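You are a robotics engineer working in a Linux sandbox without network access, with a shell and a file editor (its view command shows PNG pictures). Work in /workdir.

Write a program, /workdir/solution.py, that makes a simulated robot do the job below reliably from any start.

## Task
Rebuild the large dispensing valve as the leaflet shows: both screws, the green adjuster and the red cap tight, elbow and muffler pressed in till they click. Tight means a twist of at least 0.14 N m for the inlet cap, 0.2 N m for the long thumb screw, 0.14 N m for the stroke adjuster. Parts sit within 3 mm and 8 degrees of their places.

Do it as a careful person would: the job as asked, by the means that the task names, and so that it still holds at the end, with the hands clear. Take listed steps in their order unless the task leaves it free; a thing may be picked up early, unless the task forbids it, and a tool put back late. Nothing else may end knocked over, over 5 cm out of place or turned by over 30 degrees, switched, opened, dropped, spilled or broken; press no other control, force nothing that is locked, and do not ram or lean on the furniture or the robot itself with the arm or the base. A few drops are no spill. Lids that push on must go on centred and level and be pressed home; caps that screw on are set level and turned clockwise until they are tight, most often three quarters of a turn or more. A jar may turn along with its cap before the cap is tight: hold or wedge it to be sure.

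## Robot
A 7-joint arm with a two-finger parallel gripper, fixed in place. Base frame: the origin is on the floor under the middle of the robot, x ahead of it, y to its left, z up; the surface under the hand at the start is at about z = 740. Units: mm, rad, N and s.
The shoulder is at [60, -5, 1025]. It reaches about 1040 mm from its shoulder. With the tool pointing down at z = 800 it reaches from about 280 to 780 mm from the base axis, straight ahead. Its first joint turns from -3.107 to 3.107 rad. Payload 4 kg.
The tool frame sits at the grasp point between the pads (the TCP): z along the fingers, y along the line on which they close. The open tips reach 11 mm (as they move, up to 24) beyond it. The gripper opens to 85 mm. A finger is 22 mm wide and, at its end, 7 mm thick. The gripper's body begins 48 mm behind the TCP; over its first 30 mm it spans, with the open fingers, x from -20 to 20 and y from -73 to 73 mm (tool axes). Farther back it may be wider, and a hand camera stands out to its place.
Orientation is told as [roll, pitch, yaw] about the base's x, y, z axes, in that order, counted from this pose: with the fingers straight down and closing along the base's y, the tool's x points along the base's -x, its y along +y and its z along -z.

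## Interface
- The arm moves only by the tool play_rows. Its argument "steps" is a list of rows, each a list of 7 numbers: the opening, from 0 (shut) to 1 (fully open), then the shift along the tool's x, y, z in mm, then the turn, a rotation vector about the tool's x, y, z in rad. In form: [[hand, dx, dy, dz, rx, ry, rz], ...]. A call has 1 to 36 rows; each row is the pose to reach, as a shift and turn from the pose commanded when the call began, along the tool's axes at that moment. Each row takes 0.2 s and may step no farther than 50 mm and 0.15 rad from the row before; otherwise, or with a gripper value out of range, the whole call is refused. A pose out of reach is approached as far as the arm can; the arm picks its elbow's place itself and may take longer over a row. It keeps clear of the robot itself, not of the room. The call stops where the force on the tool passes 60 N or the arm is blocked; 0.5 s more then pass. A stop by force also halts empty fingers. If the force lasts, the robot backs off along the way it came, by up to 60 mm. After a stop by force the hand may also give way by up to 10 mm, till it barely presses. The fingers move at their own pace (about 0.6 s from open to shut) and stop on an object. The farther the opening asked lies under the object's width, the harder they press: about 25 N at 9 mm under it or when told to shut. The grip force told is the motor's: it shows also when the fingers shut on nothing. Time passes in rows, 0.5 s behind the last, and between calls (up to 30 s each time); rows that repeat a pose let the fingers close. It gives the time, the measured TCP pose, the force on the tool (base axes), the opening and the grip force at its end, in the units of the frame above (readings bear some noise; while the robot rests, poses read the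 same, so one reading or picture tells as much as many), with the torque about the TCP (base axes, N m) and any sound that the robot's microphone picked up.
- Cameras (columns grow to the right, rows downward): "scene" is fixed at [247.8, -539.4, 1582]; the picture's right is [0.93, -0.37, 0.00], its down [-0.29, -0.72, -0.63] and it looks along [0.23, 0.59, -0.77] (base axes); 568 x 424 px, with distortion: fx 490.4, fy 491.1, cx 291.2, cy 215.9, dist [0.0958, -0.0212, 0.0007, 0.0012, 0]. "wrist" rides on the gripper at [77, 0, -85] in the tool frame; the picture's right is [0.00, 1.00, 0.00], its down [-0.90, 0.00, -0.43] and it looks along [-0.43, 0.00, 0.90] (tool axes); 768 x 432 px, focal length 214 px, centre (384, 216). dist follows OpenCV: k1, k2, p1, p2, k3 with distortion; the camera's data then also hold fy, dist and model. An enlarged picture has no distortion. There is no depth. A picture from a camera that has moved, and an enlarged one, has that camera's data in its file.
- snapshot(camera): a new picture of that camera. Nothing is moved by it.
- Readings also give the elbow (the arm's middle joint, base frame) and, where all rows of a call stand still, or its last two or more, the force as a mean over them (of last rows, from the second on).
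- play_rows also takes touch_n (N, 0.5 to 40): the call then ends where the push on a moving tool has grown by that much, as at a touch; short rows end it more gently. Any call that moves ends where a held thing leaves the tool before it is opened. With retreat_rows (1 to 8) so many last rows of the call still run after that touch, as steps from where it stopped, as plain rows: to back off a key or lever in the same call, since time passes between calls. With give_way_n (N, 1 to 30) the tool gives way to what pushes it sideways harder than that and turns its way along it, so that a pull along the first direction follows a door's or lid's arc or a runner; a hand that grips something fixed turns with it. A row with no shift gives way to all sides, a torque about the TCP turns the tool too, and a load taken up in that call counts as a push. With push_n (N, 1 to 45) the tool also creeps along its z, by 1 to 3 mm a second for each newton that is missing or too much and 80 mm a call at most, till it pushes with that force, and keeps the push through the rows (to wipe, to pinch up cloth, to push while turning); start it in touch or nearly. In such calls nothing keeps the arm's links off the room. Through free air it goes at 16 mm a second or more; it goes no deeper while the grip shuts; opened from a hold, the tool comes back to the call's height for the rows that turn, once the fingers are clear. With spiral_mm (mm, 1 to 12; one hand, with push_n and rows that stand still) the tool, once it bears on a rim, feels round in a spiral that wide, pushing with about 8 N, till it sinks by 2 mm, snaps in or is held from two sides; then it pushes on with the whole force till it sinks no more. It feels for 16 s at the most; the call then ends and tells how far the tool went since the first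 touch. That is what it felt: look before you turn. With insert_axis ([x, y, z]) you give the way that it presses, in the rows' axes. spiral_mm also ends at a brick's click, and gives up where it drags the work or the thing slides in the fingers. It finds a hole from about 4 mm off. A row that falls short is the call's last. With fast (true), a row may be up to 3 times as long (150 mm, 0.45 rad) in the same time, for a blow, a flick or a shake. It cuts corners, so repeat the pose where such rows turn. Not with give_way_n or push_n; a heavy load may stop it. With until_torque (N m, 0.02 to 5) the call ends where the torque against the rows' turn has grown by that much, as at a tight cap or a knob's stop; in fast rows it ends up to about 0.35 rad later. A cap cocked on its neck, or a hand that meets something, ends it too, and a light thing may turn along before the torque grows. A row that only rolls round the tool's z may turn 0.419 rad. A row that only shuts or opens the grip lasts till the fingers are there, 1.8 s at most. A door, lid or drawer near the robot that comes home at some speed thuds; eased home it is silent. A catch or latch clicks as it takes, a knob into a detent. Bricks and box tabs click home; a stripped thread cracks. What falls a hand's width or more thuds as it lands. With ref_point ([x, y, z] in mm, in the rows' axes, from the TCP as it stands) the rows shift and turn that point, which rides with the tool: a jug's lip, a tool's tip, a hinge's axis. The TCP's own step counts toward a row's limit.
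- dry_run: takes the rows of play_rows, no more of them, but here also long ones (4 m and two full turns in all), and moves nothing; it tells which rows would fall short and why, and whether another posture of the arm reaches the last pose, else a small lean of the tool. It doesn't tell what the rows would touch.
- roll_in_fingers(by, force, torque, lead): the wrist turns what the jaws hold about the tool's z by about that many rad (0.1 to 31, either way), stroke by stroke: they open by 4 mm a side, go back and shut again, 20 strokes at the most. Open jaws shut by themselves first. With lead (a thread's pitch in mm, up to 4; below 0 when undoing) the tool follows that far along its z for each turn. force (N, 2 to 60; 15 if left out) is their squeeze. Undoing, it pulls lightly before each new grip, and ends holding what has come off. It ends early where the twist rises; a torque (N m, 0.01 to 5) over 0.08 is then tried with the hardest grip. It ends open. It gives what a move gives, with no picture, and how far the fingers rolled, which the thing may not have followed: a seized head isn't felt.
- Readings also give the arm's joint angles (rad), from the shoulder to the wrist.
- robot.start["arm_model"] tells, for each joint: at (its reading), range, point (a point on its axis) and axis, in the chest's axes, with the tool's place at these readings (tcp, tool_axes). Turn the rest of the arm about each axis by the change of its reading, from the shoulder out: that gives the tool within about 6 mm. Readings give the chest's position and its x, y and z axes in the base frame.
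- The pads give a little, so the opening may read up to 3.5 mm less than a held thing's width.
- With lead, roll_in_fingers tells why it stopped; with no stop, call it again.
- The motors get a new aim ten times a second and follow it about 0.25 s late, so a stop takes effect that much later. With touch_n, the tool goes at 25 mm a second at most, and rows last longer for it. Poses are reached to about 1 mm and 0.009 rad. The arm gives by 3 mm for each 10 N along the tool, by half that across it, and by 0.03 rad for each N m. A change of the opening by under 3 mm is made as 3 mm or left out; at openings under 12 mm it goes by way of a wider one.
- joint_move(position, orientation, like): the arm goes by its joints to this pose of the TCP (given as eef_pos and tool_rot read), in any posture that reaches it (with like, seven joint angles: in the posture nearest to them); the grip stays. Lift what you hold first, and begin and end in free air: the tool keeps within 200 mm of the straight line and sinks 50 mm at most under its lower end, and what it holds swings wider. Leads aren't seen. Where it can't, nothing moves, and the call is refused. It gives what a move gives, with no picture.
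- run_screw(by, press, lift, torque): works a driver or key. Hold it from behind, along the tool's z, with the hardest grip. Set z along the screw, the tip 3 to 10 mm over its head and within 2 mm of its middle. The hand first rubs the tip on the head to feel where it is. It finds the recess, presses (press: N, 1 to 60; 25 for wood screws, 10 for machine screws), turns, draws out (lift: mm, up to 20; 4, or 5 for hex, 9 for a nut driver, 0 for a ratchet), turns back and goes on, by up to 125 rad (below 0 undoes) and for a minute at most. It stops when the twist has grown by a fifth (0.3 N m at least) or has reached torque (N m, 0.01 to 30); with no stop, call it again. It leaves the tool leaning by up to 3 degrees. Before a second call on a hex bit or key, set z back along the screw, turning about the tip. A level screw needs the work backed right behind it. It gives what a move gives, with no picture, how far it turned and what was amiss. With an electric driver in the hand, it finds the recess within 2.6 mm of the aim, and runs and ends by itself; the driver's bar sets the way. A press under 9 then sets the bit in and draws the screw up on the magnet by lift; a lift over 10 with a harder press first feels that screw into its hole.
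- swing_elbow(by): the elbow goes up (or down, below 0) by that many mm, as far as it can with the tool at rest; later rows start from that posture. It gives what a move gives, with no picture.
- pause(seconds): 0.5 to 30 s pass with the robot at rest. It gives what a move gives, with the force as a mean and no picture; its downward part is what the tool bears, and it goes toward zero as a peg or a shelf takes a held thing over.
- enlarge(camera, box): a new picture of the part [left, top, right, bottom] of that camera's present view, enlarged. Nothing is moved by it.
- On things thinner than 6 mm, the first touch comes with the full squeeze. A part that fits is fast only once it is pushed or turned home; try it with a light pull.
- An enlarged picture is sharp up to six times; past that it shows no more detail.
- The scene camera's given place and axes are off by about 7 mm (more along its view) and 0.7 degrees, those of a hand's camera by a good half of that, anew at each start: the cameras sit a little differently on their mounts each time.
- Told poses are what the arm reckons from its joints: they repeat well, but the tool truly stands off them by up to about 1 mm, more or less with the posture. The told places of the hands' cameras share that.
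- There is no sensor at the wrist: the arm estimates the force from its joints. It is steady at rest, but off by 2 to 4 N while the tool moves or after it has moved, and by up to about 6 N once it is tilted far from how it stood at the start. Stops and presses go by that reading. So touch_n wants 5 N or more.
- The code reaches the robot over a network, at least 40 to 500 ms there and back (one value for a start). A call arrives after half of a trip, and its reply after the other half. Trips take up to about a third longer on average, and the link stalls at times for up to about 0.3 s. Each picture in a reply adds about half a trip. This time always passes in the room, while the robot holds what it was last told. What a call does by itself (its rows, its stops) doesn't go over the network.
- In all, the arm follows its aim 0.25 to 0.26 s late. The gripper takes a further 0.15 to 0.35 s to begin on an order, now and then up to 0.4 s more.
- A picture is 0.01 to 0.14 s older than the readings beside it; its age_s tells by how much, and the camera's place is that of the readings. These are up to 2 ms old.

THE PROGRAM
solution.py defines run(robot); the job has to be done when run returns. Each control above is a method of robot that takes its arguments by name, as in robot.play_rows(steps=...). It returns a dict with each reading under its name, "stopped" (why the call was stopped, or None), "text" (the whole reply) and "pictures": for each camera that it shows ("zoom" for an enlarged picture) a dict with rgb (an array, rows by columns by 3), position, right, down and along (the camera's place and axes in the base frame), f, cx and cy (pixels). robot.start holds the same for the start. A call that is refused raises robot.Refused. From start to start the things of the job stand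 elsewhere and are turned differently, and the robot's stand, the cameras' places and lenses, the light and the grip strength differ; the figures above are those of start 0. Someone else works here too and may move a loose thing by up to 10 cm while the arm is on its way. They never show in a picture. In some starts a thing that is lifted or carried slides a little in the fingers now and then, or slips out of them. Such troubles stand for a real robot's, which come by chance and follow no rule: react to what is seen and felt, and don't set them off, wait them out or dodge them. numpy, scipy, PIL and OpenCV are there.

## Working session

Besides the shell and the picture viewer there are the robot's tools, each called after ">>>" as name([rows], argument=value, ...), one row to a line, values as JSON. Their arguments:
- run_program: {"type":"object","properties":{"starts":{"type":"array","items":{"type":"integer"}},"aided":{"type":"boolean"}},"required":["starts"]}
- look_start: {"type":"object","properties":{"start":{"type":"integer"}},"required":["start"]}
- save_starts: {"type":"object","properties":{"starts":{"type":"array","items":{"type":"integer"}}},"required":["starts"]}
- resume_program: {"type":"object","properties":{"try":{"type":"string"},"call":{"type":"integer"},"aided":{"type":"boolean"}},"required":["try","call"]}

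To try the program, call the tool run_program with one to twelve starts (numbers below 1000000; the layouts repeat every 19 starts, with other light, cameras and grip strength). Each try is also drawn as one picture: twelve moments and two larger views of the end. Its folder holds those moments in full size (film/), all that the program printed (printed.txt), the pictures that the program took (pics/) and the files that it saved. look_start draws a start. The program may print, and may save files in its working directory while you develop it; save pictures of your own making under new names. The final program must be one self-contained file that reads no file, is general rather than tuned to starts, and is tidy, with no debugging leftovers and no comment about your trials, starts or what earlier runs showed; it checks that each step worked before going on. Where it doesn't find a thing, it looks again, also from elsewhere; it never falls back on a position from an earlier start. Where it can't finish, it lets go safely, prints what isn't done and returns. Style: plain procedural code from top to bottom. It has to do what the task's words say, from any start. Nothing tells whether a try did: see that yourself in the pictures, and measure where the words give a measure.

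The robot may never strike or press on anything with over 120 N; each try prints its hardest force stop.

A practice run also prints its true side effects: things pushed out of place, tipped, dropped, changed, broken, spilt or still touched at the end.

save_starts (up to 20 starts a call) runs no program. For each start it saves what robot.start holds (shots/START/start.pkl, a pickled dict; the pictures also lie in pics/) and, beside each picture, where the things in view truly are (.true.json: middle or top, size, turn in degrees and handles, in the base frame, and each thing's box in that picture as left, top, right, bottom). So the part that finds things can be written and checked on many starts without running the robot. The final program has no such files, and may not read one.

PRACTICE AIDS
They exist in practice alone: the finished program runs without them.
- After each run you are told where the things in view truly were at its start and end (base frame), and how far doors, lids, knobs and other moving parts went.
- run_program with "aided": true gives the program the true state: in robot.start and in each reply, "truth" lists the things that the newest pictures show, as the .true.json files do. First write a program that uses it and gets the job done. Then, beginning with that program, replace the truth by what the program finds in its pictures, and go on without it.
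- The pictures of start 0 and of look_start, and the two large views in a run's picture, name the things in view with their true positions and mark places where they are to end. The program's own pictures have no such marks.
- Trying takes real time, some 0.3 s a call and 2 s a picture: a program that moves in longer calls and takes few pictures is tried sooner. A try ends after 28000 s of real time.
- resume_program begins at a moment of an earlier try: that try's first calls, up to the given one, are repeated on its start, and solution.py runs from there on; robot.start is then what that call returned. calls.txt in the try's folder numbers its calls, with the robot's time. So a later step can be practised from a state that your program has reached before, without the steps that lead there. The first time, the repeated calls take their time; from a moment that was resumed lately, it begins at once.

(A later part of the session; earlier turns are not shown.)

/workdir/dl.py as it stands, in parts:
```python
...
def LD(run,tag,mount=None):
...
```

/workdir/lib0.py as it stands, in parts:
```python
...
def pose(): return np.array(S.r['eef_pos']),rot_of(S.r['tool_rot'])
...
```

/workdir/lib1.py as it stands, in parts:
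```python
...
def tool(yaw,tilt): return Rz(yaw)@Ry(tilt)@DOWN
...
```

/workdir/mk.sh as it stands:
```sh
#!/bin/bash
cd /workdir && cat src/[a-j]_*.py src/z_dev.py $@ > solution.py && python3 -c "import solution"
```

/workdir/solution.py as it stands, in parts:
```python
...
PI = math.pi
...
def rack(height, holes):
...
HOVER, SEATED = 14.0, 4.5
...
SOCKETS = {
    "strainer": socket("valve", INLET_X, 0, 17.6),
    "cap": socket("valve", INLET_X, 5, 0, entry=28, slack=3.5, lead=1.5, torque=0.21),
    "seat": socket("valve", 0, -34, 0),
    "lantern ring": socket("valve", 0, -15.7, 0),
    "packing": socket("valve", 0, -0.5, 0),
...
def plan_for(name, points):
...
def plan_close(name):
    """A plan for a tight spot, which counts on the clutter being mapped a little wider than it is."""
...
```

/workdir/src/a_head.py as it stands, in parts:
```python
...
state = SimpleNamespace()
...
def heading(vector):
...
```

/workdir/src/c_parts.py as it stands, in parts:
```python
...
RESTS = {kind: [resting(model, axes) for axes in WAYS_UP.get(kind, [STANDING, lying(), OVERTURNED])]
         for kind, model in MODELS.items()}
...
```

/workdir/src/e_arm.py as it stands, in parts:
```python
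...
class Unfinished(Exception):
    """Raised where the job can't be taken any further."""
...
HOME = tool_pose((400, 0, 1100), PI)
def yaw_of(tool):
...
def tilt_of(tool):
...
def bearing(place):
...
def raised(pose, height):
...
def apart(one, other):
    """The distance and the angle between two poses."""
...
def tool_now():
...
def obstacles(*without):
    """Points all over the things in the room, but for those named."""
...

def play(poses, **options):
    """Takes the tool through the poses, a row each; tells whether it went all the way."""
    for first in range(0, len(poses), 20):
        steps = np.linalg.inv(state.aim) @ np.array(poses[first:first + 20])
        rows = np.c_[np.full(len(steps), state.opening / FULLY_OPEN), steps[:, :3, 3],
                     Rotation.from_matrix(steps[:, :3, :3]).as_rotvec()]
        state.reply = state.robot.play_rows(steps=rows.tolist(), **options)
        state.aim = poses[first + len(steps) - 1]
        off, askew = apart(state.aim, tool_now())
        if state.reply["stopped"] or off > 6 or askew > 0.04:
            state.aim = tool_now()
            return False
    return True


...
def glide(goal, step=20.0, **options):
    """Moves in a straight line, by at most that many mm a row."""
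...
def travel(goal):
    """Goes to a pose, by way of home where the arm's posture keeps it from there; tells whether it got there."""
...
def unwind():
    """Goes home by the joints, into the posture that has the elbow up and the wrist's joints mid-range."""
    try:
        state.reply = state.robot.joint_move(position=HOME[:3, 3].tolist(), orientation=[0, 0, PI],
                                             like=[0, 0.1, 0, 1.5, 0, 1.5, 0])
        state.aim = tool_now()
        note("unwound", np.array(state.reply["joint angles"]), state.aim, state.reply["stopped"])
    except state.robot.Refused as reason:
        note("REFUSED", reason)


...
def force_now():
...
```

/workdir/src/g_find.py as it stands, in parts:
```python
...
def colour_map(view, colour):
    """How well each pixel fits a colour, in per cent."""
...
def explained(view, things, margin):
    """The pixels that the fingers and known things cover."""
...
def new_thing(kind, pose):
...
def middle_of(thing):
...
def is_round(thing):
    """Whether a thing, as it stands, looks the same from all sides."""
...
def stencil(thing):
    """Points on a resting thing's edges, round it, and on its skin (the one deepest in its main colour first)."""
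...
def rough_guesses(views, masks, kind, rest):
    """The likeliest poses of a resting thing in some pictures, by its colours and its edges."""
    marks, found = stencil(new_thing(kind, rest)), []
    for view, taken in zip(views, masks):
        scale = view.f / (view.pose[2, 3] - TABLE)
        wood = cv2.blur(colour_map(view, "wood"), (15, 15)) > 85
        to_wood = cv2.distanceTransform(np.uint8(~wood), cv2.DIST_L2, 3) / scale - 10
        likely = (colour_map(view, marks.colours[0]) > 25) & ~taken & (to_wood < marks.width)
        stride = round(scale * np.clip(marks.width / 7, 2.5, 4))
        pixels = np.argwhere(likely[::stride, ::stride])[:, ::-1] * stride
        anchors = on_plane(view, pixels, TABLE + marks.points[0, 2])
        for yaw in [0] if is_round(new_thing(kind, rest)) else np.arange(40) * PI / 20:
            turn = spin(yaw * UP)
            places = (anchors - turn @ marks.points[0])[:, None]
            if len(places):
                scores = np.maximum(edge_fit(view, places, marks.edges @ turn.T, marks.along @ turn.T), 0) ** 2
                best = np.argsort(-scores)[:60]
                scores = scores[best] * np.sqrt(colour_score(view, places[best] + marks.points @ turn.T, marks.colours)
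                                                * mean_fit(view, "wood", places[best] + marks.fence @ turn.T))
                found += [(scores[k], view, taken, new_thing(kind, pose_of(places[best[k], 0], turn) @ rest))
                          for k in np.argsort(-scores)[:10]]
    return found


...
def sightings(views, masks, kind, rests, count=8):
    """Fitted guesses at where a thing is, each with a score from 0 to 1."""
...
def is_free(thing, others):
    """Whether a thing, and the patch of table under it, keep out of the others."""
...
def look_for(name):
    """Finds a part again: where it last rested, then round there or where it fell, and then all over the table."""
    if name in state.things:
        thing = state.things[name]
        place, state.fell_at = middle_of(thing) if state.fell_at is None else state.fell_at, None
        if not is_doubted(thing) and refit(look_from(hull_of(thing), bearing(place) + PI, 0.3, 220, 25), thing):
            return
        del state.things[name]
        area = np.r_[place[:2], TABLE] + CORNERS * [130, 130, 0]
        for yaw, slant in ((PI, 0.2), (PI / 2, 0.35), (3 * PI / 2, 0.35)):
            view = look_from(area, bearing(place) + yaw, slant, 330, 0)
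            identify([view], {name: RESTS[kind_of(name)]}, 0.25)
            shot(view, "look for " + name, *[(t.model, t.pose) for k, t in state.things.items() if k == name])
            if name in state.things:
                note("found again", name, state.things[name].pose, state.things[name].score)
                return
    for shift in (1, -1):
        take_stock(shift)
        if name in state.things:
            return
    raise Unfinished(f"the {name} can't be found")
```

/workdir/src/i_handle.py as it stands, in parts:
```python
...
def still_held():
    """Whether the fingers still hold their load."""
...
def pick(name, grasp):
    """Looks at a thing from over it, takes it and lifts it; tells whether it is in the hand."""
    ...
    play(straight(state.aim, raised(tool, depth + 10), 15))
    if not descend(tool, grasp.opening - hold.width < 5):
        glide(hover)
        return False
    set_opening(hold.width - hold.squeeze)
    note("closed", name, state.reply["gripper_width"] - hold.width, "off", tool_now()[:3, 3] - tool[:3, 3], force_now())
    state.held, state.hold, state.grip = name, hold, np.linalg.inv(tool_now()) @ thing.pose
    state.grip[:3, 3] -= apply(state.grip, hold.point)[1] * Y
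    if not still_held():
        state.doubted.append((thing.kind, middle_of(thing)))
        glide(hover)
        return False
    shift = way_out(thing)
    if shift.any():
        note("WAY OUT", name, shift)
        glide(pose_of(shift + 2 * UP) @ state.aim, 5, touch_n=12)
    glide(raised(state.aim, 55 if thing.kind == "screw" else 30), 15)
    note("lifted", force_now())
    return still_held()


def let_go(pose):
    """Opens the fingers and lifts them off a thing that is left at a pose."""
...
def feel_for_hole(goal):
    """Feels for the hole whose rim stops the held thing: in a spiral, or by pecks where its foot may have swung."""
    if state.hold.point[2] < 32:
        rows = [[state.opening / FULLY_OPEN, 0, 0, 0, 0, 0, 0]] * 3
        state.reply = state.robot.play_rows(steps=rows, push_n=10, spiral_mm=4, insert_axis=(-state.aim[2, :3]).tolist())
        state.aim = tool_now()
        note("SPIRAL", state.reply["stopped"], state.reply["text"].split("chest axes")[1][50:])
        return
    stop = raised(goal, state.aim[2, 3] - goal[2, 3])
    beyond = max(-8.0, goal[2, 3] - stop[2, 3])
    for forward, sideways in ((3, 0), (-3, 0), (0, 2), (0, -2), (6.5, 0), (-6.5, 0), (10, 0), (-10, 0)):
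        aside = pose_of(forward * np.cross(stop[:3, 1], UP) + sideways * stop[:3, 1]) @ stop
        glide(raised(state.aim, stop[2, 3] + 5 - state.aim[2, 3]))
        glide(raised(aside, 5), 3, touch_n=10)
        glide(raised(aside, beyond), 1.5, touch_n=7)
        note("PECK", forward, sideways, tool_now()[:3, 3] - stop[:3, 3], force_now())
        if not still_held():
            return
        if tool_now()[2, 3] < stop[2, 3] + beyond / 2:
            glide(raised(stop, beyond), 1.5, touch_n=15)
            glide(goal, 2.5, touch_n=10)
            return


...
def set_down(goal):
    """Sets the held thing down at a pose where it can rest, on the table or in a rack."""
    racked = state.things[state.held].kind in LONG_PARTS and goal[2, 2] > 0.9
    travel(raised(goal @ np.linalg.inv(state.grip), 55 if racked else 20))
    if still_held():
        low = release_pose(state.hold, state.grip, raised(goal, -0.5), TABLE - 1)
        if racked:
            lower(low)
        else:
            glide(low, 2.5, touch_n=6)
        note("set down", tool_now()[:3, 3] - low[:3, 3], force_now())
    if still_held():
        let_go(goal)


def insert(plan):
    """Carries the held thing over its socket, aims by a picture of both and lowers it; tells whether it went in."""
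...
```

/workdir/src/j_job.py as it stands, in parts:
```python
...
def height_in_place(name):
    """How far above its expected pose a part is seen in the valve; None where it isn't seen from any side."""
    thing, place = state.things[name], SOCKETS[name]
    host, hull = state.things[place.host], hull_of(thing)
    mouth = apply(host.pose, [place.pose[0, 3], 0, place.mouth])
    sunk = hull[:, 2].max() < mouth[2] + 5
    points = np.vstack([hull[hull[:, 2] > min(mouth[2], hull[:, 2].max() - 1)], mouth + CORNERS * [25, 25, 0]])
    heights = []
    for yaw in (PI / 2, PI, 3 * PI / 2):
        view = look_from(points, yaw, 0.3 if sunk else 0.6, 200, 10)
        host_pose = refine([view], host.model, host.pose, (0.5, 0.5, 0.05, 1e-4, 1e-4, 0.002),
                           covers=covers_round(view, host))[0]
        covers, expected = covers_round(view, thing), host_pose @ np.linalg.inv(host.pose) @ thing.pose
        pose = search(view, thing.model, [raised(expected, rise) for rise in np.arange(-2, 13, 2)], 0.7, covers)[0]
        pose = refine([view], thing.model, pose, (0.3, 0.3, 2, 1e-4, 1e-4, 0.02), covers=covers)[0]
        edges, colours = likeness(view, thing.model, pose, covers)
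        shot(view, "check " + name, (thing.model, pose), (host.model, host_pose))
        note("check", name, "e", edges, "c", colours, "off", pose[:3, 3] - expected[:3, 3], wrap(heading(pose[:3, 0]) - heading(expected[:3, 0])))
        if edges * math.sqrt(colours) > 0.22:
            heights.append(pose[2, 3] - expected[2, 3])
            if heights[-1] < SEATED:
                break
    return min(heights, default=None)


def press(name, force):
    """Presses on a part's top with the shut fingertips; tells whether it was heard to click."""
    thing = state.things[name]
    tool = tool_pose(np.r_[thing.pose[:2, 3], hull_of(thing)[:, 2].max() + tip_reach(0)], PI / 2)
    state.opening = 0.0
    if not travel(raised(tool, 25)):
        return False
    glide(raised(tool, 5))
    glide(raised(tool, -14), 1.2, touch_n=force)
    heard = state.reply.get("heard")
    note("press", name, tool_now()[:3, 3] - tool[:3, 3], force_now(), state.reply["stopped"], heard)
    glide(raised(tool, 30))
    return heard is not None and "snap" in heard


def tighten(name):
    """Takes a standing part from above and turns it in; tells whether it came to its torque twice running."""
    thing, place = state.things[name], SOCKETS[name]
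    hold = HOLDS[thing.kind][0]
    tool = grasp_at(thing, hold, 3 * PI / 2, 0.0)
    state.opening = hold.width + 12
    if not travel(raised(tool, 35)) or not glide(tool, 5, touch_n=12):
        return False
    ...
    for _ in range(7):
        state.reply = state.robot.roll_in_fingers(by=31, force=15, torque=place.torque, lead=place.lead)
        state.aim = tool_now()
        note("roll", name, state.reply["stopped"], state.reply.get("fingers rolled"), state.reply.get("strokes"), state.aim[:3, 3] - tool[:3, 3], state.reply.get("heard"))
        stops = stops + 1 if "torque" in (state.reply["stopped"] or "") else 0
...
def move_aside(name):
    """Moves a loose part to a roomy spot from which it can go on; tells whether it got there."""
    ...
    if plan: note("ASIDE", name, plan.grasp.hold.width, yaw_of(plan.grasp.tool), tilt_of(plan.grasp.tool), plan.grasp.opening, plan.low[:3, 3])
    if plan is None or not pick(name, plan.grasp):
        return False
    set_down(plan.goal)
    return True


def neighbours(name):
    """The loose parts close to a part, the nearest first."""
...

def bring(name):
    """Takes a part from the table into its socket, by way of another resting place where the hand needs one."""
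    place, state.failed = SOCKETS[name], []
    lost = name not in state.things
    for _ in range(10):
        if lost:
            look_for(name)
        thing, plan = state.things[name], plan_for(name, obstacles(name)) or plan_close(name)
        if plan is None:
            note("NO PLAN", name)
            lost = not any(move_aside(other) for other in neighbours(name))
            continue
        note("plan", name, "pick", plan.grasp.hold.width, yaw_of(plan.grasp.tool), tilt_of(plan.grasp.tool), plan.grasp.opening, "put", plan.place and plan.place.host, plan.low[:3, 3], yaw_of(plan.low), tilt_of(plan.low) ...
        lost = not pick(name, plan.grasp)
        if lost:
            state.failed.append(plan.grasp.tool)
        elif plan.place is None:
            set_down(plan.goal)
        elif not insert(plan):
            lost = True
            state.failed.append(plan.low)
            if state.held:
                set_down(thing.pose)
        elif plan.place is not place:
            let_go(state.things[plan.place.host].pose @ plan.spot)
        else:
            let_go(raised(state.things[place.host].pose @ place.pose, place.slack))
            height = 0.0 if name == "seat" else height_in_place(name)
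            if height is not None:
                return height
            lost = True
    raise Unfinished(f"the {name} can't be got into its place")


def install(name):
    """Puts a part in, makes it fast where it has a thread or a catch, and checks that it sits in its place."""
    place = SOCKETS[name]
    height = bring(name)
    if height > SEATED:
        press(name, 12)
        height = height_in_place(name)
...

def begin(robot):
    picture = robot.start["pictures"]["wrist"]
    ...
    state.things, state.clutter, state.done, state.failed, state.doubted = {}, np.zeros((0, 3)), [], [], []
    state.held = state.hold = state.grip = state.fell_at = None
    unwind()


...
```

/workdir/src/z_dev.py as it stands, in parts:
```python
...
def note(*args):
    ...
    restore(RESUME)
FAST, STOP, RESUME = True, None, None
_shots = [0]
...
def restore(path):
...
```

View /workdir/v/a.png

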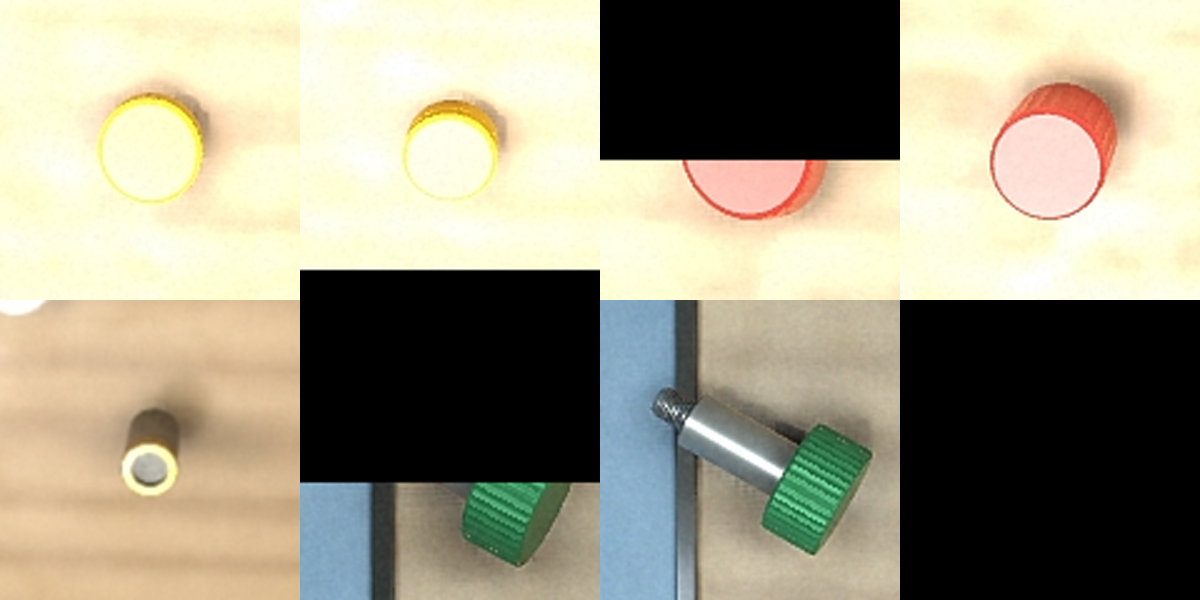

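```bash
cd /workdir && python3 - <<'EOF'
f='src/g_find.py'
s=open(f).read()
old='''    marks, found = stencil(new_thing(kind, rest)), []
'''
new='''    marks, all_round, found = stencil(new_thing(kind, rest)), is_round(new_thing(kind, rest)), []
'''
assert old in s; s=s.replace(old,new)
old='''        likely = (colour_map(view, marks.colours[0]) > 25) & ~taken & (to_wood < marks.width)
'''
new='''        likely = ((colour_map(view, marks.colours[0]) > 25) | all_round) & ~taken & (to_wood < marks.width)
'''
assert old in s; s=s.replace(old,new)
old='''[0] if is_round(new_thing(kind, rest)) else np.arange(40)'''
new='''[0] if all_round else np.arange(40)'''
assert old in s; s=s.replace(old,new)
old='''best = np.argsort(-scores)[:60]'''
new='''best = np.argsort(-scores)[:300 if all_round else 60]'''
assert old in s; s=s.replace(old,new)
open(f,'w').write(s)
EOF
./mk.sh; python3 t_tmp.py; cat > t_tmp2.py <<'EOF'
from t_id2 import *
r='025_start50'; restore(sorted(glob.glob('runs/'+r+'/ck_*.pkl'))[0]); state.doubted=[]
tiles=[LD(r,'t%02d'%k) for k in range(12)]
old=state.things.pop('adjuster'); print(old.score,middle_of(old))
masks=[explained(v,state.things.values(),1) for v in tiles]
for t in sightings(tiles,masks,'adjuster',RESTS['adjuster'][:1]): print(round(t.score,2),middle_of(t).round(),heading(t.pose[:3,2]),is_free(t,state.things.values()))
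EOF
python3 t_tmp2.py
```

```text
026_start58 cup 0 [330. 139.] [0.63 0.4 ] wood 0.82 credit 1.00 rough 0.4
026_start58 cup 5 [335. 384.] [0.52 0.35] wood 0.65 credit 1.00 rough 0.34
026_start58 cap 0 [285.  -4.] [0.57 0.59] wood 0.95 credit 0.54 rough 0.18
026_start58 cap 5 [297. 275.] [0.62 0.58] wood 0.72 credit 1.00 rough 0.44
026_start60 strainer 1 [350. 262.] [0.54 0.72] wood 1.00 credit 1.00 rough 0.61
025_start50 adjuster 5 [433. -13.] [0.32 0.37] wood 0.98 credit 0.44 rough 0.1
025_start50 adjuster 6 [430. 270.] [0.49 0.82] wood 0.78 credit 1.00 rough 0.57
0.18973844856251393 [614.45899591 314.80478316 752.80301453]
0.19 [614. 315. 753.] -2.1023301019049447 True
0.05 [618. 315. 753.] -1.729914023977996 True
0.04 [604. 312. 753.] -0.1650576623784498 True
0.04 [614. 305. 753.] 1.7983267210591782 True
0.02 [603. 310. 753.] 2.506310791650974 True
0.02 [601. 309. 753.] -0.8632044202262105 True
0.01 [598. 314. 753.] 1.4222690312340165 True
0.01 [603. 319. 753.] 1.1904890319325163 True
```

```bash
cd /workdir && cat > ed.py <<'EOF'
def sub(f, old, new):
    f='src/'+f; s=open(f).read()
    assert s.count(old)==1, (f, s.count(old), old[:60])
    open(f,'w').write(s.replace(old,new))
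def between(f, a, b, new):
    f='src/'+f; s=open(f).read()
    i=s.index(a); j=len(s) if b is None else s.index(b,i)
    open(f,'w').write(s[:i]+new+s[j:])
EOF
python3 - <<'EOF'
from ed import *
sub('e_arm.py','''def play(poses, **options):''','''def order(control, **arguments):
    """Calls one of the robot's controls, and keeps its reply and whether it heard a catch take."""
    state.reply = getattr(state.robot, control)(**arguments)
    state.clicked = state.clicked or "snap" in (state.reply.get("heard") or "")
    state.aim = tool_now()


def play(poses, **options):''')
sub('e_arm.py','''        state.reply = state.robot.play_rows(steps=rows.tolist(), **options)
        state.aim = poses[first + len(steps) - 1]
        off, askew = apart(state.aim, tool_now())
        if state.reply["stopped"] or off > 6 or askew > 0.04:
            state.aim = tool_now()
            return False
    return True
''','''        order("play_rows", steps=rows.tolist(), **options)
        last = poses[first + len(steps) - 1]
        off, askew = apart(last, tool_now())
        if state.reply["stopped"] or off > 6 or askew > 0.04:
            return False
        state.aim = last
    return True
''')
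sub('e_arm.py','''        state.reply = state.robot.joint_move(position=HOME[:3, 3].tolist(), orientation=[0, 0, PI],
                                             like=[0, 0.1, 0, 1.5, 0, 1.5, 0])
        state.aim = tool_now()
''','''        order("joint_move", position=HOME[:3, 3].tolist(), orientation=[0, 0, PI], like=[0, 0.1, 0, 1.5, 0, 1.5, 0])
''')
sub('i_handle.py','''        state.reply = state.robot.play_rows(steps=rows, push_n=10, spiral_mm=4, insert_axis=(-state.aim[2, :3]).tolist())
        state.aim = tool_now()
''','''        order("play_rows", steps=rows, push_n=10, spiral_mm=4, insert_axis=(-state.aim[2, :3]).tolist())
''')
sub('g_find.py','''bearing(place) + PI, 0.3, 220, 25), thing):
            return
''','''bearing(place) + PI, 0.3, 220, 25), thing):
            return True
''')
sub('g_find.py','''state.things[name].score)
                return
''','''state.things[name].score)
                return True
''')
sub('g_find.py','''        if name in state.things:
            return
    raise Unfinished(f"the {name} can't be found")''','''        if name in state.things:
            return True
    return False''')
sub('j_job.py','edges * math.sqrt(colours) > 0.22','edges * math.sqrt(colours) > 0.2')
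sub('j_job.py','''    """Presses on a part's top with the shut fingertips; tells whether it was heard to click."""''','''    """Presses on a part's top with the shut fingertips."""''')
sub('j_job.py','''    if not travel(raised(tool, 25)):
        return False
    glide(raised(tool, 5))
    glide(raised(tool, -14), 1.2, touch_n=force)
    heard = state.reply.get("heard")
    note("press", name, tool_now()[:3, 3] - tool[:3, 3], force_now(), state.reply["stopped"], heard)
    glide(raised(tool, 30))
    return heard is not None and "snap" in heard
''','''    if travel(raised(tool, 30)):
        glide(raised(tool, 5), 2.5, touch_n=force)
        glide(raised(tool, -14), 1.2, touch_n=force)
        note("press", name, tool_now()[:3, 3] - tool[:3, 3], force_now(), state.reply["stopped"], state.reply.get("heard"))
        glide(raised(tool, 30))
''')
sub('j_job.py','''        state.reply = state.robot.roll_in_fingers(by=31, force=15, torque=place.torque, lead=place.lead)
        state.aim = tool_now()
''','''        order("roll_in_fingers", by=31, force=15, torque=place.torque, lead=place.lead)
''')
between('j_job.py','def bring(name):','def begin(robot):','''def bring(name):
    """Takes a part from the table into its socket, by way of another resting place where the hand needs one."""
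    place, lost = SOCKETS[name], name not in state.things
    for _ in range(12):
        if lost and not look_for(name):
            raise Unfinished(f"the {name} can't be found")
        thing, plan = state.things[name], plan_for(name, obstacles(name)) or plan_close(name)
        if plan is None:
            note("NO PLAN", name)
            lost = not any(move_aside(other) for other in neighbours(name))
            continue
        note("plan", name, "pick", plan.grasp.hold.width, yaw_of(plan.grasp.tool), tilt_of(plan.grasp.tool), plan.grasp.opening, "put", plan.place and plan.place.host, plan.low[:3, 3], yaw_of(plan.low), tilt_of(plan.low))
        lost, state.clicked = not pick(name, plan.grasp), False
        if lost:
            state.failed.append(plan.grasp.tool)
        elif plan.place is None:
            lost = not set_down(plan.goal)
        elif not insert(plan):
            lost = True
            if state.held:
                state.failed.append(plan.low)
                set_down(thing.pose)
        elif plan.place is not place:
            let_go(state.things[plan.place.host].pose @ plan.spot)
        else:
            let_go(raised(state.things[place.host].pose @ place.pose, place.slack))
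            return
    raise Unfinished(f"the {name} can't be got into its place")


def put_in(name):
    """Brings a part into its socket, anew if it has fallen out; gives the height by which it is seen to stand proud."""
    state.failed = []
    for _ in range(3):
        bring(name)
        thing = state.things[name]
        # The seat lies too deep to show, but the lantern ring only goes home over a seat that is home.
        height = 0.0 if name == "seat" else height_in_place(name)
        if height is not None:
            return height
        state.doubted.append((thing.kind, middle_of(thing)))
        if not look_for(name):
            print(f"The {name} doesn't show in its place, but it was felt to go in and lies nowhere else.")
            state.things[name] = thing
            return 0.0
    raise Unfinished(f"the {name} doesn't stay in its place")


def stands_proud(name):
    return (height_in_place(name) or 0.0) > SEATED


def install(name):
    """Puts a part in, makes it fast where it has a thread or a catch, and checks that it sits in its place."""
    place = SOCKETS[name]
    if put_in(name) > SEATED:
        press(name, 12)
        if stands_proud(name):
            raise Unfinished(f"the {name} doesn't sit in its place")
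    if FAST and place.lead: state.done.append(name); return
    if place.lead:
        if not (tighten(name) or tighten(name)):
            raise Unfinished(f"the {name} doesn't get tight")
    elif place.slack:
        for force in (24, 32, 40):
            if not state.clicked:
                press(name, force)
        if not state.clicked:
            raise Unfinished(f"the {name} doesn't click home")
    if place.slack:
        state.things[name].pose = raised(state.things[name].pose, -place.slack)
        if stands_proud(name):
            raise Unfinished(f"the {name} hasn't gone all the way in")
    state.done.append(name)


''')
sub('j_job.py','''    state.held = state.hold = state.grip = state.fell_at = None
''','''    state.held = state.hold = state.grip = state.fell_at = None
    state.clicked = False
''')
sub('i_handle.py','''    """Sets the held thing down at a pose where it can rest, on the table or in a rack."""''','''    """Sets the held thing down at a pose on the table or in a rack; tells whether it stayed in the hand till there."""''')
sub('i_handle.py','''    if still_held():
        let_go(goal)
''','''    if not still_held():
        return False
    let_go(goal)
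    return True
''')
sub('j_job.py','''    if plan is None or not pick(name, plan.grasp):
        return False
    set_down(plan.goal)
    return True
''','''    if plan is None:
        return False
    if pick(name, plan.grasp) and set_down(plan.goal):
        return True
    look_for(name)
    return False
''')
sub('z_dev.py','FAST, STOP, RESUME = True,','FAST, STOP, RESUME = False,')
EOF
./mk.sh && grep -n "state.reply = " solution.py; sed -n '/^def press/,/^def tighten/p' solution.py
```

```text
614:    state.reply = getattr(state.robot, control)(**arguments)
1751:    state.robot, state.reply = robot, robot.start
1808:    state.robot, state.reply = robot, robot.start
def press(name, force):
    """Presses on a part's top with the shut fingertips."""
    thing = state.things[name]
    tool = tool_pose(np.r_[thing.pose[:2, 3], hull_of(thing)[:, 2].max() + tip_reach(0)], PI / 2)
    state.opening = 0.0
    if travel(raised(tool, 30)):
        glide(raised(tool, 5), 2.5, touch_n=force)
        glide(raised(tool, -14), 1.2, touch_n=force)
        note("press", name, tool_now()[:3, 3] - tool[:3, 3], force_now(), state.reply["stopped"], state.reply.get("heard"))
        glide(raised(tool, 30))


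def tighten(name):
```

```bash
cd /workdir && python3 - <<'EOF'
from ed import *
sub('j_job.py','''        glide(raised(tool, 5), 2.5, touch_n=force)
        glide(raised(tool, -14), 1.2, touch_n=force)
''','''        if glide(raised(tool, 5), 2.5, touch_n=force):
            glide(raised(tool, -14), 1.2, touch_n=force)
''')
EOF
./mk.sh
```

```text
(no output)
```

>>> run_program(starts=[76,78,80,81,82,83,84], aided=true)

```text
start 76: the program ran to its end; ended at 1549 s after 460 calls; force stops 0; side effects: none; picture: runs/027_start76/film.png
truly, at the start (base frame, mm): carbide seat middle [512.0, 265.0, 749.0], turned -171.0 degrees; lantern ring middle [531.0, -117.0, 747.0], turned -157.0 degrees; stem packing middle [322.0, 54.0, 746.0], turned 122.0 degrees; isolator plate middle [641.0, -68.0, 746.0], turned -3.0 degrees; air cylinder middle [353.0, -213.0, 767.0], turned 40.0 degrees; buffer ring middle [447.0, 218.0, 746.0], turned 150.0 degrees; closing spring middle [662.0, 16.0, 753.0], turned -165.0 degrees; spring cup middle [409.0, 49.0, 745.0], turned -129.0 degrees; cylinder cover middle [476.0, -241.0, 755.0], turned 113.0 degrees; inlet strainer middle [412.0, -65.0, 754.0], turned 67.0 degrees; needle piston middle [348.0, -96.0, 754.0], turned -165.0 degrees; inlet cap middle [674.0, 77.0, 755.0], turned 119.0 degrees; long thumb screw middle [618.0, -188.0, 803.0], turned -90.0 degrees; long thumb screw middle [618.0, -312.0, 803.0], turned -90.0 degrees; stroke adjuster middle [350.0, 227.0, 751.0], turned -41.0 degrees; air elbow middle [414.0, 110.0, 746.0], turned 109.0 degrees
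truly, at the end (base frame, mm): isolator plate middle [518.0, -20.0, 818.0], turned -90.0 degrees; air cylinder middle [518.0, -20.0, 851.0], turned -90.0 degrees; cylinder cover middle [518.0, -55.0, 885.0], turned -90.0 degrees; inlet cap middle [518.0, 62.0, 831.0], turned 29.0 degrees; long thumb screw middle [518.0, 15.0, 863.0], turned 160.0 degrees; long thumb screw middle [518.0, -55.0, 863.0], turned 137.0 degrees; stroke adjuster middle [518.0, -20.0, 917.0], turned 93.0 degrees; air elbow middle [524.0, -90.0, 903.0], turned -90.0 degrees; exhaust muffler middle [518.0, -120.0, 908.0], turned 19.0 degrees
[ 126] stock {'piston': 0.26} missing []
[ 868] LOST second screw 14.80 stopped in row 5: the held thing left the tool; the commanded pose is now the measured one None
[1340] LOST elbow 15.20 stopped in row 3: the held thing left the tool; the commanded pose is now the measured one None
[1350] found again elbow <[517.77, 248.92, 746.5] [1.3035, -1.049, -1.049]> 0.41
[1403] SPIRAL stopped in row 3: it sank and bears again, or is held from two sides; the commanded pose is now the measured one 0]]
stopped in row 3: i
[1403] FELT short 0.74 off [0.28, 0.79] [0.1, 0.1, -0.5]
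[1481] travel cut stopped in row 7: the held thing left the tool; the commanded pose is now the measured one (343.8138697032887, 2.270327507734116) [-
[1481] LOST muffler 7.00 stopped in row 7: the held thing left the tool; the commanded pose is now the measured one thud
[1491] found again muffler <[485.6, 223.48, 748.85] [-2.0495, 0.3289, 2.0495]> 0.46
done 17

start 78: the program ran to its end; ended at 1521 s after 427 calls; force stops 0; side effects: none; picture: runs/027_start78/film.png
truly, at the start (base frame, mm): carbide seat middle [688.0, 340.0, 749.0], turned -142.0 degrees; lantern ring middle [424.0, 248.0, 747.0], turned 7.0 degrees; stem packing middle [497.0, 283.0, 746.0], turned -69.0 degrees; isolator plate middle [357.0, 81.0, 746.0], turned 174.0 degrees; air cylinder middle [517.0, -289.0, 767.0], turned 162.0 degrees; buffer ring middle [612.0, 21.0, 746.0], turned -176.0 degrees; closing spring middle [447.0, 59.0, 753.0], turned 74.0 degrees; spring cup middle [397.0, 201.0, 745.0], turned 2.0 degrees; cylinder cover middle [432.0, -179.0, 755.0], turned 150.0 degrees; inlet strainer middle [415.0, 298.0, 754.0], turned -141.0 degrees; needle piston middle [623.0, 92.0, 754.0], turned 128.0 degrees; inlet cap middle [615.0, -77.0, 755.0], turned -146.0 degrees; long thumb screw middle [618.0, -188.0, 803.0], turned -90.0 degrees; long thumb screw middle [618.0, -312.0, 803.0], turned -90.0 degrees; stroke adjuster middle [493.0, 153.0, 751.0], turned -162.0 degrees; air elbow middle [399.0, 141.0, 746.0], turned -27.0 degrees
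truly, at the end (base frame, mm): isolator plate middle [518.0, -20.0, 818.0], turned 90.0 degrees; air cylinder middle [518.0, -20.0, 851.0], turned 90.0 degrees; cylinder cover middle [518.0, -54.0, 885.0], turned -90.0 degrees; inlet cap middle [518.0, 62.0, 831.0], turned 124.0 degrees; long thumb screw middle [518.0, 15.0, 863.0], turned 167.0 degrees; long thumb screw middle [518.0, -55.0, 863.0], turned 179.0 degrees; stroke adjuster middle [518.0, -19.0, 917.0], turned 93.0 degrees; air elbow middle [525.0, -89.0, 903.0], turned -89.0 degrees; exhaust muffler middle [518.0, -119.0, 908.0], turned -147.0 degrees
[ 120] stock {'piston': 0.16} missing []
[ 348] LOST seat 10.80 stopped in row 3: the held thing left the tool; the commanded pose is now the measured one None
[1265] FELT short 1.34 off [-0.38, 1.51] [-1.8, 1.9, 9.3]
done 17

start 80: the program ran to its end; ended at 1583 s after 418 calls; force stops 0; side effects: none; picture: runs/027_start80/film.png
truly, at the start (base frame, mm): carbide seat middle [466.0, 156.0, 749.0], turned 54.0 degrees; lantern ring middle [566.0, 286.0, 747.0], turned 129.0 degrees; stem packing middle [834.0, 378.0, 746.0], turned -114.0 degrees; isolator plate middle [451.0, -90.0, 746.0], turned -32.0 degrees; air cylinder middle [592.0, -207.0, 767.0], turned 170.0 degrees; buffer ring middle [681.0, 73.0, 746.0], turned 148.0 degrees; closing spring middle [540.0, 415.0, 753.0], turned -140.0 degrees; spring cup middle [632.0, 419.0, 745.0], turned 94.0 degrees; cylinder cover middle [566.0, -45.0, 755.0], turned -91.0 degrees; inlet strainer middle [612.0, 337.0, 754.0], turned 19.0 degrees; needle piston middle [475.0, 62.0, 754.0], turned 71.0 degrees; inlet cap middle [666.0, 16.0, 755.0], turned -117.0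 degrees; long thumb screw middle [718.0, -38.0, 803.0], turned -90.0 degrees; long thumb screw middle [718.0, -162.0, 803.0], turned -90.0 degrees; stroke adjuster middle [489.0, 313.0, 751.0], turned 131.0 degrees; air elbow middle [719.0, 224.0, 746.0], turned 31.0 degrees
truly, at the end (base frame, mm): isolator plate middle [618.0, 130.0, 818.0], turned -90.0 degrees; air cylinder middle [618.0, 130.0, 851.0], turned 90.0 degrees; cylinder cover middle [618.0, 95.0, 885.0], turned -90.0 degrees; inlet cap middle [618.0, 212.0, 831.0], turned 81.0 degrees; long thumb screw middle [618.0, 165.0, 863.0], turned 140.0 degrees; long thumb screw middle [618.0, 95.0, 863.0], turned 164.0 degrees; stroke adjuster middle [618.0, 130.0, 917.0], turned -89.0 degrees; air elbow middle [625.0, 60.0, 903.0], turned -89.0 degrees; exhaust muffler middle [618.0, 30.0, 908.0], turned -146.0 degrees; blue elbow middle [460.0, -290.0, 765.0], turned -90.0 degrees
[ 122] stock {'second screw': 0.29} missing []
[ 339] found again seat <[505.89, 197.47, 740.0] [-0.0, -0.0, 0.0]> 0.57
done 17

start 81: the program ran to its end; ended at 1619 s after 424 calls; force stops 0; side effects: none; picture: runs/027_start81/film.png
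truly, at the start (base frame, mm): carbide seat middle [395.0, 256.0, 749.0], turned -99.0 degrees; lantern ring middle [511.0, -165.0, 747.0], turned 155.0 degrees; stem packing middle [348.0, 205.0, 746.0], turned -90.0 degrees; isolator plate middle [716.0, -344.0, 746.0], turned 12.0 degrees; air cylinder middle [355.0, -209.0, 767.0], turned 32.0 degrees; buffer ring middle [583.0, 125.0, 746.0], turned -142.0 degrees; closing spring middle [461.0, 320.0, 753.0], turned 47.0 degrees; spring cup middle [310.0, 249.0, 745.0], turned -24.0 degrees; cylinder cover middle [393.0, -31.0, 755.0], turned -17.0 degrees; inlet strainer middle [600.0, 80.0, 754.0], turned 19.0 degrees; needle piston middle [537.0, -326.0, 754.0], turned 162.0 degrees; inlet cap middle [683.0, -20.0, 755.0], turned 178.0 degrees; long thumb screw middle [618.0, -188.0, 803.0], turned -90.0 degrees; long thumb screw middle [618.0, -312.0, 803.0], turned -90.0 degrees; stroke adjuster middle [627.0, 18.0, 751.0], turned 90.0 degrees; air elbow middle [416.0, 58.0, 746.0], turned -20.0 degrees
truly, at the end (base frame, mm): isolator plate middle [518.0, -20.0, 818.0], turned -90.0 degrees; air cylinder middle [518.0, -20.0, 851.0], turned -90.0 degrees; cylinder cover middle [519.0, -55.0, 885.0], turned -90.0 degrees; inlet cap middle [518.0, 62.0, 831.0], turned 124.0 degrees; long thumb screw middle [518.0, -55.0, 863.0], turned 162.0 degrees; long thumb screw middle [518.0, 15.0, 863.0], turned 176.0 degrees; stroke adjuster middle [518.0, -20.0, 917.0], turned 34.0 degrees; air elbow middle [525.0, -90.0, 903.0], turned -89.0 degrees; exhaust muffler middle [519.0, -120.0, 908.0], turned -125.0 degrees
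[ 117] stock {} missing []
[1572] found again muffler <[472.39, 69.24, 748.85] [-1.4722, 1.0143, 1.4722]> 0.53
done 17

start 82: the program ran to its end; ended at 1718 s after 510 calls; force stops 0; side effects: none; picture: runs/027_start82/film.png
truly, at the start (base frame, mm): carbide seat middle [591.0, 189.0, 749.0], turned 87.0 degrees; lantern ring middle [672.0, 366.0, 747.0], turned -95.0 degrees; stem packing middle [391.0, 354.0, 746.0], turned -69.0 degrees; isolator plate middle [311.0, 77.0, 746.0], turned 34.0 degrees; air cylinder middle [472.0, -128.0, 767.0], turned 151.0 degrees; buffer ring middle [498.0, 332.0, 746.0], turned 54.0 degrees; closing spring middle [414.0, 271.0, 753.0], turned -175.0 degrees; spring cup middle [265.0, 258.0, 745.0], turned 112.0 degrees; cylinder cover middle [450.0, -26.0, 755.0], turned -4.0 degrees; inlet strainer middle [509.0, 229.0, 754.0], turned -150.0 degrees; needle piston middle [461.0, -274.0, 754.0], turned -79.0 degrees; inlet cap middle [462.0, 248.0, 755.0], turned 167.0 degrees; long thumb screw middle [568.0, -88.0, 803.0], turned -90.0 degrees; long thumb screw middle [568.0, -212.0, 803.0], turned -90.0 degrees; stroke adjuster middle [632.0, 89.0, 751.0], turned 62.0 degrees; air elbow middle [332.0, 424.0, 746.0], turned -50.0 degrees
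truly, at the end (base frame, mm): isolator plate middle [468.0, 80.0, 818.0], turned -90.0 degrees; air cylinder middle [468.0, 80.0, 851.0], turned 90.0 degrees; cylinder cover middle [468.0, 45.0, 885.0], turned -90.0 degrees; inlet cap middle [468.0, 162.0, 831.0], turned 123.0 degrees; long thumb screw middle [468.0, 115.0, 863.0], turned 165.0 degrees; long thumb screw middle [468.0, 45.0, 863.0], turned -161.0 degrees; stroke adjuster middle [468.0, 80.0, 917.0], turned -86.0 degrees; air elbow middle [475.0, 10.0, 903.0], turned -90.0 degrees; exhaust muffler middle [468.0, -20.0, 908.0], turned -146.0 degrees
[ 129] stock {'elbow': 0.28, 'piston': 0.24} missing []
[ 336] travel cut stopped in row 15: the held thing left the tool; the commanded pose is now the measured one (45.92004305799218, 0.48876681033985236)
[ 336] LOST seat 10.80 stopped in row 15: the held thing left the tool; the commanded pose is now the measured one thud
[ 343] found again seat <[548.26, 8.39, 750.5] [0.3699, 1.539, -0.3699]> 0.40
[ 390] travel cut stopped in row 14: the held thing left the tool; the commanded pose is now the measured one (42.40259360504588, 0.08220009739303183)
[ 390] LOST seat 10.80 stopped in row 14: the held thing left the tool; the commanded pose is now the measured one None
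[ 396] found again seat <[774.02, -346.4, 740.0] [-0.0, -0.0, -0.0]> 0.50
[ 477] found again packing <[419.29, 445.99, 740.0] [0.0, 0.0, -0.0]> 0.57
[ 628] LOST piston 3.20 stopped in row 3: the held thing left the tool; the commanded pose is now the measured one None
[1081] LOST second screw 14.80 stopped in row 4: the held thing left the tool; the commanded pose is now the measured one None
[1117] FELT short -0.29 off [-1.16, 0.98] [-4.1, -0.4, 2.8]
[1544] travel cut stopped in row 4: the held thing left the tool; the commanded pose is now the measured one (81.7416532766326, 0.40515963178478626) [
done 17

start 83: the program ran to its end; ended at 1534 s after 414 calls; force stops 0; side effects: none; picture: runs/027_start83/film.png
truly, at the start (base frame, mm): carbide seat middle [650.0, -33.0, 749.0], turned 69.0 degrees; lantern ring middle [459.0, -121.0, 747.0], turned -144.0 degrees; stem packing middle [427.0, 65.0, 746.0], turned -178.0 degrees; isolator plate middle [421.0, -302.0, 746.0], turned 50.0 degrees; air cylinder middle [453.0, -402.0, 767.0], turned -3.0 degrees; buffer ring middle [322.0, 197.0, 746.0], turned -127.0 degrees; closing spring middle [515.0, 187.0, 753.0], turned 138.0 degrees; spring cup middle [450.0, -28.0, 745.0], turned 132.0 degrees; cylinder cover middle [333.0, 63.0, 755.0], turned 76.0 degrees; inlet strainer middle [399.0, 22.0, 754.0], turned -113.0 degrees; needle piston middle [374.0, -169.0, 754.0], turned 142.0 degrees; inlet cap middle [402.0, 245.0, 755.0], turned -141.0 degrees; long thumb screw middle [618.0, -188.0, 803.0], turned -90.0 degrees; long thumb screw middle [618.0, -312.0, 803.0], turned -90.0 degrees; stroke adjuster middle [461.0, 127.0, 751.0], turned 114.0 degrees; air elbow middle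 [532.0, 240.0, 746.0], turned -9.0 degrees
truly, at the end (base frame, mm): isolator plate middle [518.0, -20.0, 818.0], turned 90.0 degrees; air cylinder middle [518.0, -20.0, 851.0], turned -90.0 degrees; cylinder cover middle [518.0, -55.0, 885.0], turned -90.0 degrees; inlet cap middle [518.0, 62.0, 831.0], turned 93.0 degrees; long thumb screw middle [518.0, 15.0, 863.0], turned 157.0 degrees; long thumb screw middle [518.0, -55.0, 863.0], turned -174.0 degrees; stroke adjuster middle [518.0, -20.0, 917.0], turned -102.0 degrees; air elbow middle [524.0, -90.0, 903.0], turned -87.0 degrees; exhaust muffler middle [518.0, -120.0, 908.0], turned -101.0 degrees
[ 121] stock {'cylinder': 0.28, 'piston': 0.29} missing []
[ 326] found again seat <[715.8, 19.4, 740.0] [0.0, -0.0, -0.0]> 0.53
done 17

start 84: the program ran to its end; ended at 1375 s after 396 calls; force stops 0; side effects: none; picture: runs/027_start84/film.png
truly, at the start (base frame, mm): carbide seat middle [328.0, -18.0, 749.0], turned 13.0 degrees; lantern ring middle [430.0, 167.0, 747.0], turned 98.0 degrees; stem packing middle [330.0, -60.0, 746.0], turned 178.0 degrees; isolator plate middle [649.0, 72.0, 746.0], turned 141.0 degrees; air cylinder middle [494.0, -375.0, 767.0], turned -47.0 degrees; buffer ring middle [321.0, 196.0, 746.0], turned -161.0 degrees; closing spring middle [489.0, 159.0, 753.0], turned 121.0 degrees; spring cup middle [542.0, 220.0, 745.0], turned 71.0 degrees; cylinder cover middle [455.0, -230.0, 755.0], turned -99.0 degrees; inlet strainer middle [569.0, 315.0, 754.0], turned 159.0 degrees; needle piston middle [511.0, -115.0, 754.0], turned 90.0 degrees; inlet cap middle [399.0, 83.0, 755.0], turned 75.0 degrees; long thumb screw middle [618.0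, -188.0, 803.0], turned -90.0 degrees; long thumb screw middle [618.0, -312.0, 803.0], turned -90.0 degrees; stroke adjuster middle [453.0, 271.0, 751.0], turned 84.0 degrees; air elbow middle [556.0, 97.0, 746.0], turned -97.0 degrees
truly, at the end (base frame, mm): isolator plate middle [518.0, -20.0, 818.0], turned 90.0 degrees; air cylinder middle [518.0, -20.0, 851.0], turned -90.0 degrees; cylinder cover middle [518.0, -55.0, 885.0], turned -90.0 degrees; inlet cap middle [518.0, 62.0, 831.0], turned -51.0 degrees; long thumb screw middle [518.0, 15.0, 863.0], turned 162.0 degrees; long thumb screw middle [518.0, -55.0, 863.0], turned 178.0 degrees; stroke adjuster middle [518.0, -20.0, 917.0], turned -87.0 degrees; air elbow middle [524.0, -90.0, 903.0], turned -88.0 degrees; exhaust muffler middle [518.0, -120.0, 908.0], turned -98.0 degrees
[ 120] stock {} missing []
[ 171] found again cap <[361.25, 142.74, 740.0] [-0.0, -0.0, 0.0]> 0.55
done 17
```

```bash
cd /workdir; grep -h "\] roll\|\] press" runs/027_start76/log.txt runs/027_start82/log.txt | cut -c1-250; ls runs/027_start76 | grep -v "^o\|^ck" ; ls runs/027_start76/film
```

```text
[ 273] roll cap None 17.63 6 [-0.13, -1.09, -1.96] None
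[ 297] roll cap the twist at the wrist rose to the torque asked for 1.24 3 [-0.33, -0.99, -1.96] None
[ 308] roll cap the twist at the wrist rose to the torque asked for 0.02 2 [-0.23, -0.69, -1.96] None
[ 719] roll first screw None 17.80 6 [-0.39, 0.11, -1.47] None
[ 778] roll first screw None 12.57 5 [-0.29, 0.41, -2.37] None
[ 841] roll first screw the twist at the wrist rose to the torque asked for 7.64 6 [-0.39, 0.31, -3.27] None
[ 853] roll first screw the twist at the wrist rose to the torque asked for 0.02 2 [-0.19, 0.11, -3.27] None
[ 979] roll second screw None 17.98 6 [0.06, -0.09, -1.77] None
[1038] roll second screw None 12.57 5 [-0.24, 0.41, -3.57] None
[1100] roll second screw the twist at the wrist rose to the torque asked for 7.52 6 [-0.14, 0.11, -3.37] None
[1112] roll second screw the twist at the wrist rose to the torque asked for 0.02 2 [-0.04, 0.21, -3.27] None
[1235] roll adjuster None 17.98 6 [-0.56, -0.19, -1.85] None
[1286] roll adjuster the twist at the wrist rose to the torque asked for 6.95 5 [0.14, -0.19, -2.55] None
[1298] roll adjuster the twist at the wrist rose to the torque asked for 0.02 2 [0.34, -0.39, -2.25] None
[1438] press elbow [-0.01, 0.01, -1.28] [-0.3, 0.7, 0.0] stopped in row 17: the force on the tool changed by as much as was asked; the commanded pose now lies on the row's line, as far along as the tool got snap
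[1541] press muffler [0.31, -0.29, -1.58] [-7.4, 1.9, 20.4] None snap
[ 281] roll cap None 17.45 6 [-0.24, -0.81, -4.02] None
[ 305] roll cap the twist at the wrist rose to the torque asked for 1.24 3 [-0.64, -0.51, -4.02] None
[ 316] roll cap the twist at the wrist rose to the torque asked for 0.00 2 [-0.44, -0.01, -3.82] None
[ 890] roll first screw None 17.63 6 [-0.14, 0.29, -3.13] None
[ 949] roll first screw None 12.57 5 [-0.84, 0.59, -4.03] None
[1004] roll first screw the twist at the wrist rose to the torque asked for 8.05 5 [-0.34, 0.69, -5.53] None
[1066] roll first screw the twist at the wrist rose to the torque asked for 6.11 7 [-0.44, 0.09, -3.93] None
[1200] roll second screw None 17.98 6 [-0.28, 0.29, -2.43] None
[1260] roll second screw None 12.57 5 [-0.18, 0.29, -3.83] None
[1322] roll second screw the twist at the wrist rose to the torque asked for 7.85 6 [0.02, 0.39, -5.03] None
[1338] roll second screw the twist at the wrist rose to the torque asked for 0.93 2 [0.12, 0.39, -4.73] None
[1458] roll adjuster None 17.80 6 [-0.76, 0.59, -3.21] None
[1510] roll adjuster the twist at the wrist rose to the torque asked for 6.96 5 [0.34, 0.39, -3.31] None
[1523] roll adjuster the twist at the wrist rose to the torque asked for 0.04 2 [0.34, 0.39, -3.31] None
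[1632] press elbow [0.0, 0.39, -1.24] [-1.6, -0.4, 0.5] stopped in row 16: the force on the tool changed by as much as was asked; the commanded pose now lies on the row's line, as far along as the tool got snap
[1710] press muffler [0.57, -0.01, -1.24] [-2.2, 0.2, 1.2] stopped in row 16: the force on the tool changed by as much as was asked; the commanded pose now lies on the row's line, as far along as the tool got snap
calls.txt
film
film.png
log.txt
pics
printed.txt
solution.py
00_0s.png
01_26s.png
02_78s.png
03_160s.png
04_202s.png
05_334s.png
06_440s.png
07_548s.png
08_719s.png
09_979s.png
10_1302s.png
11_1549s.png
```

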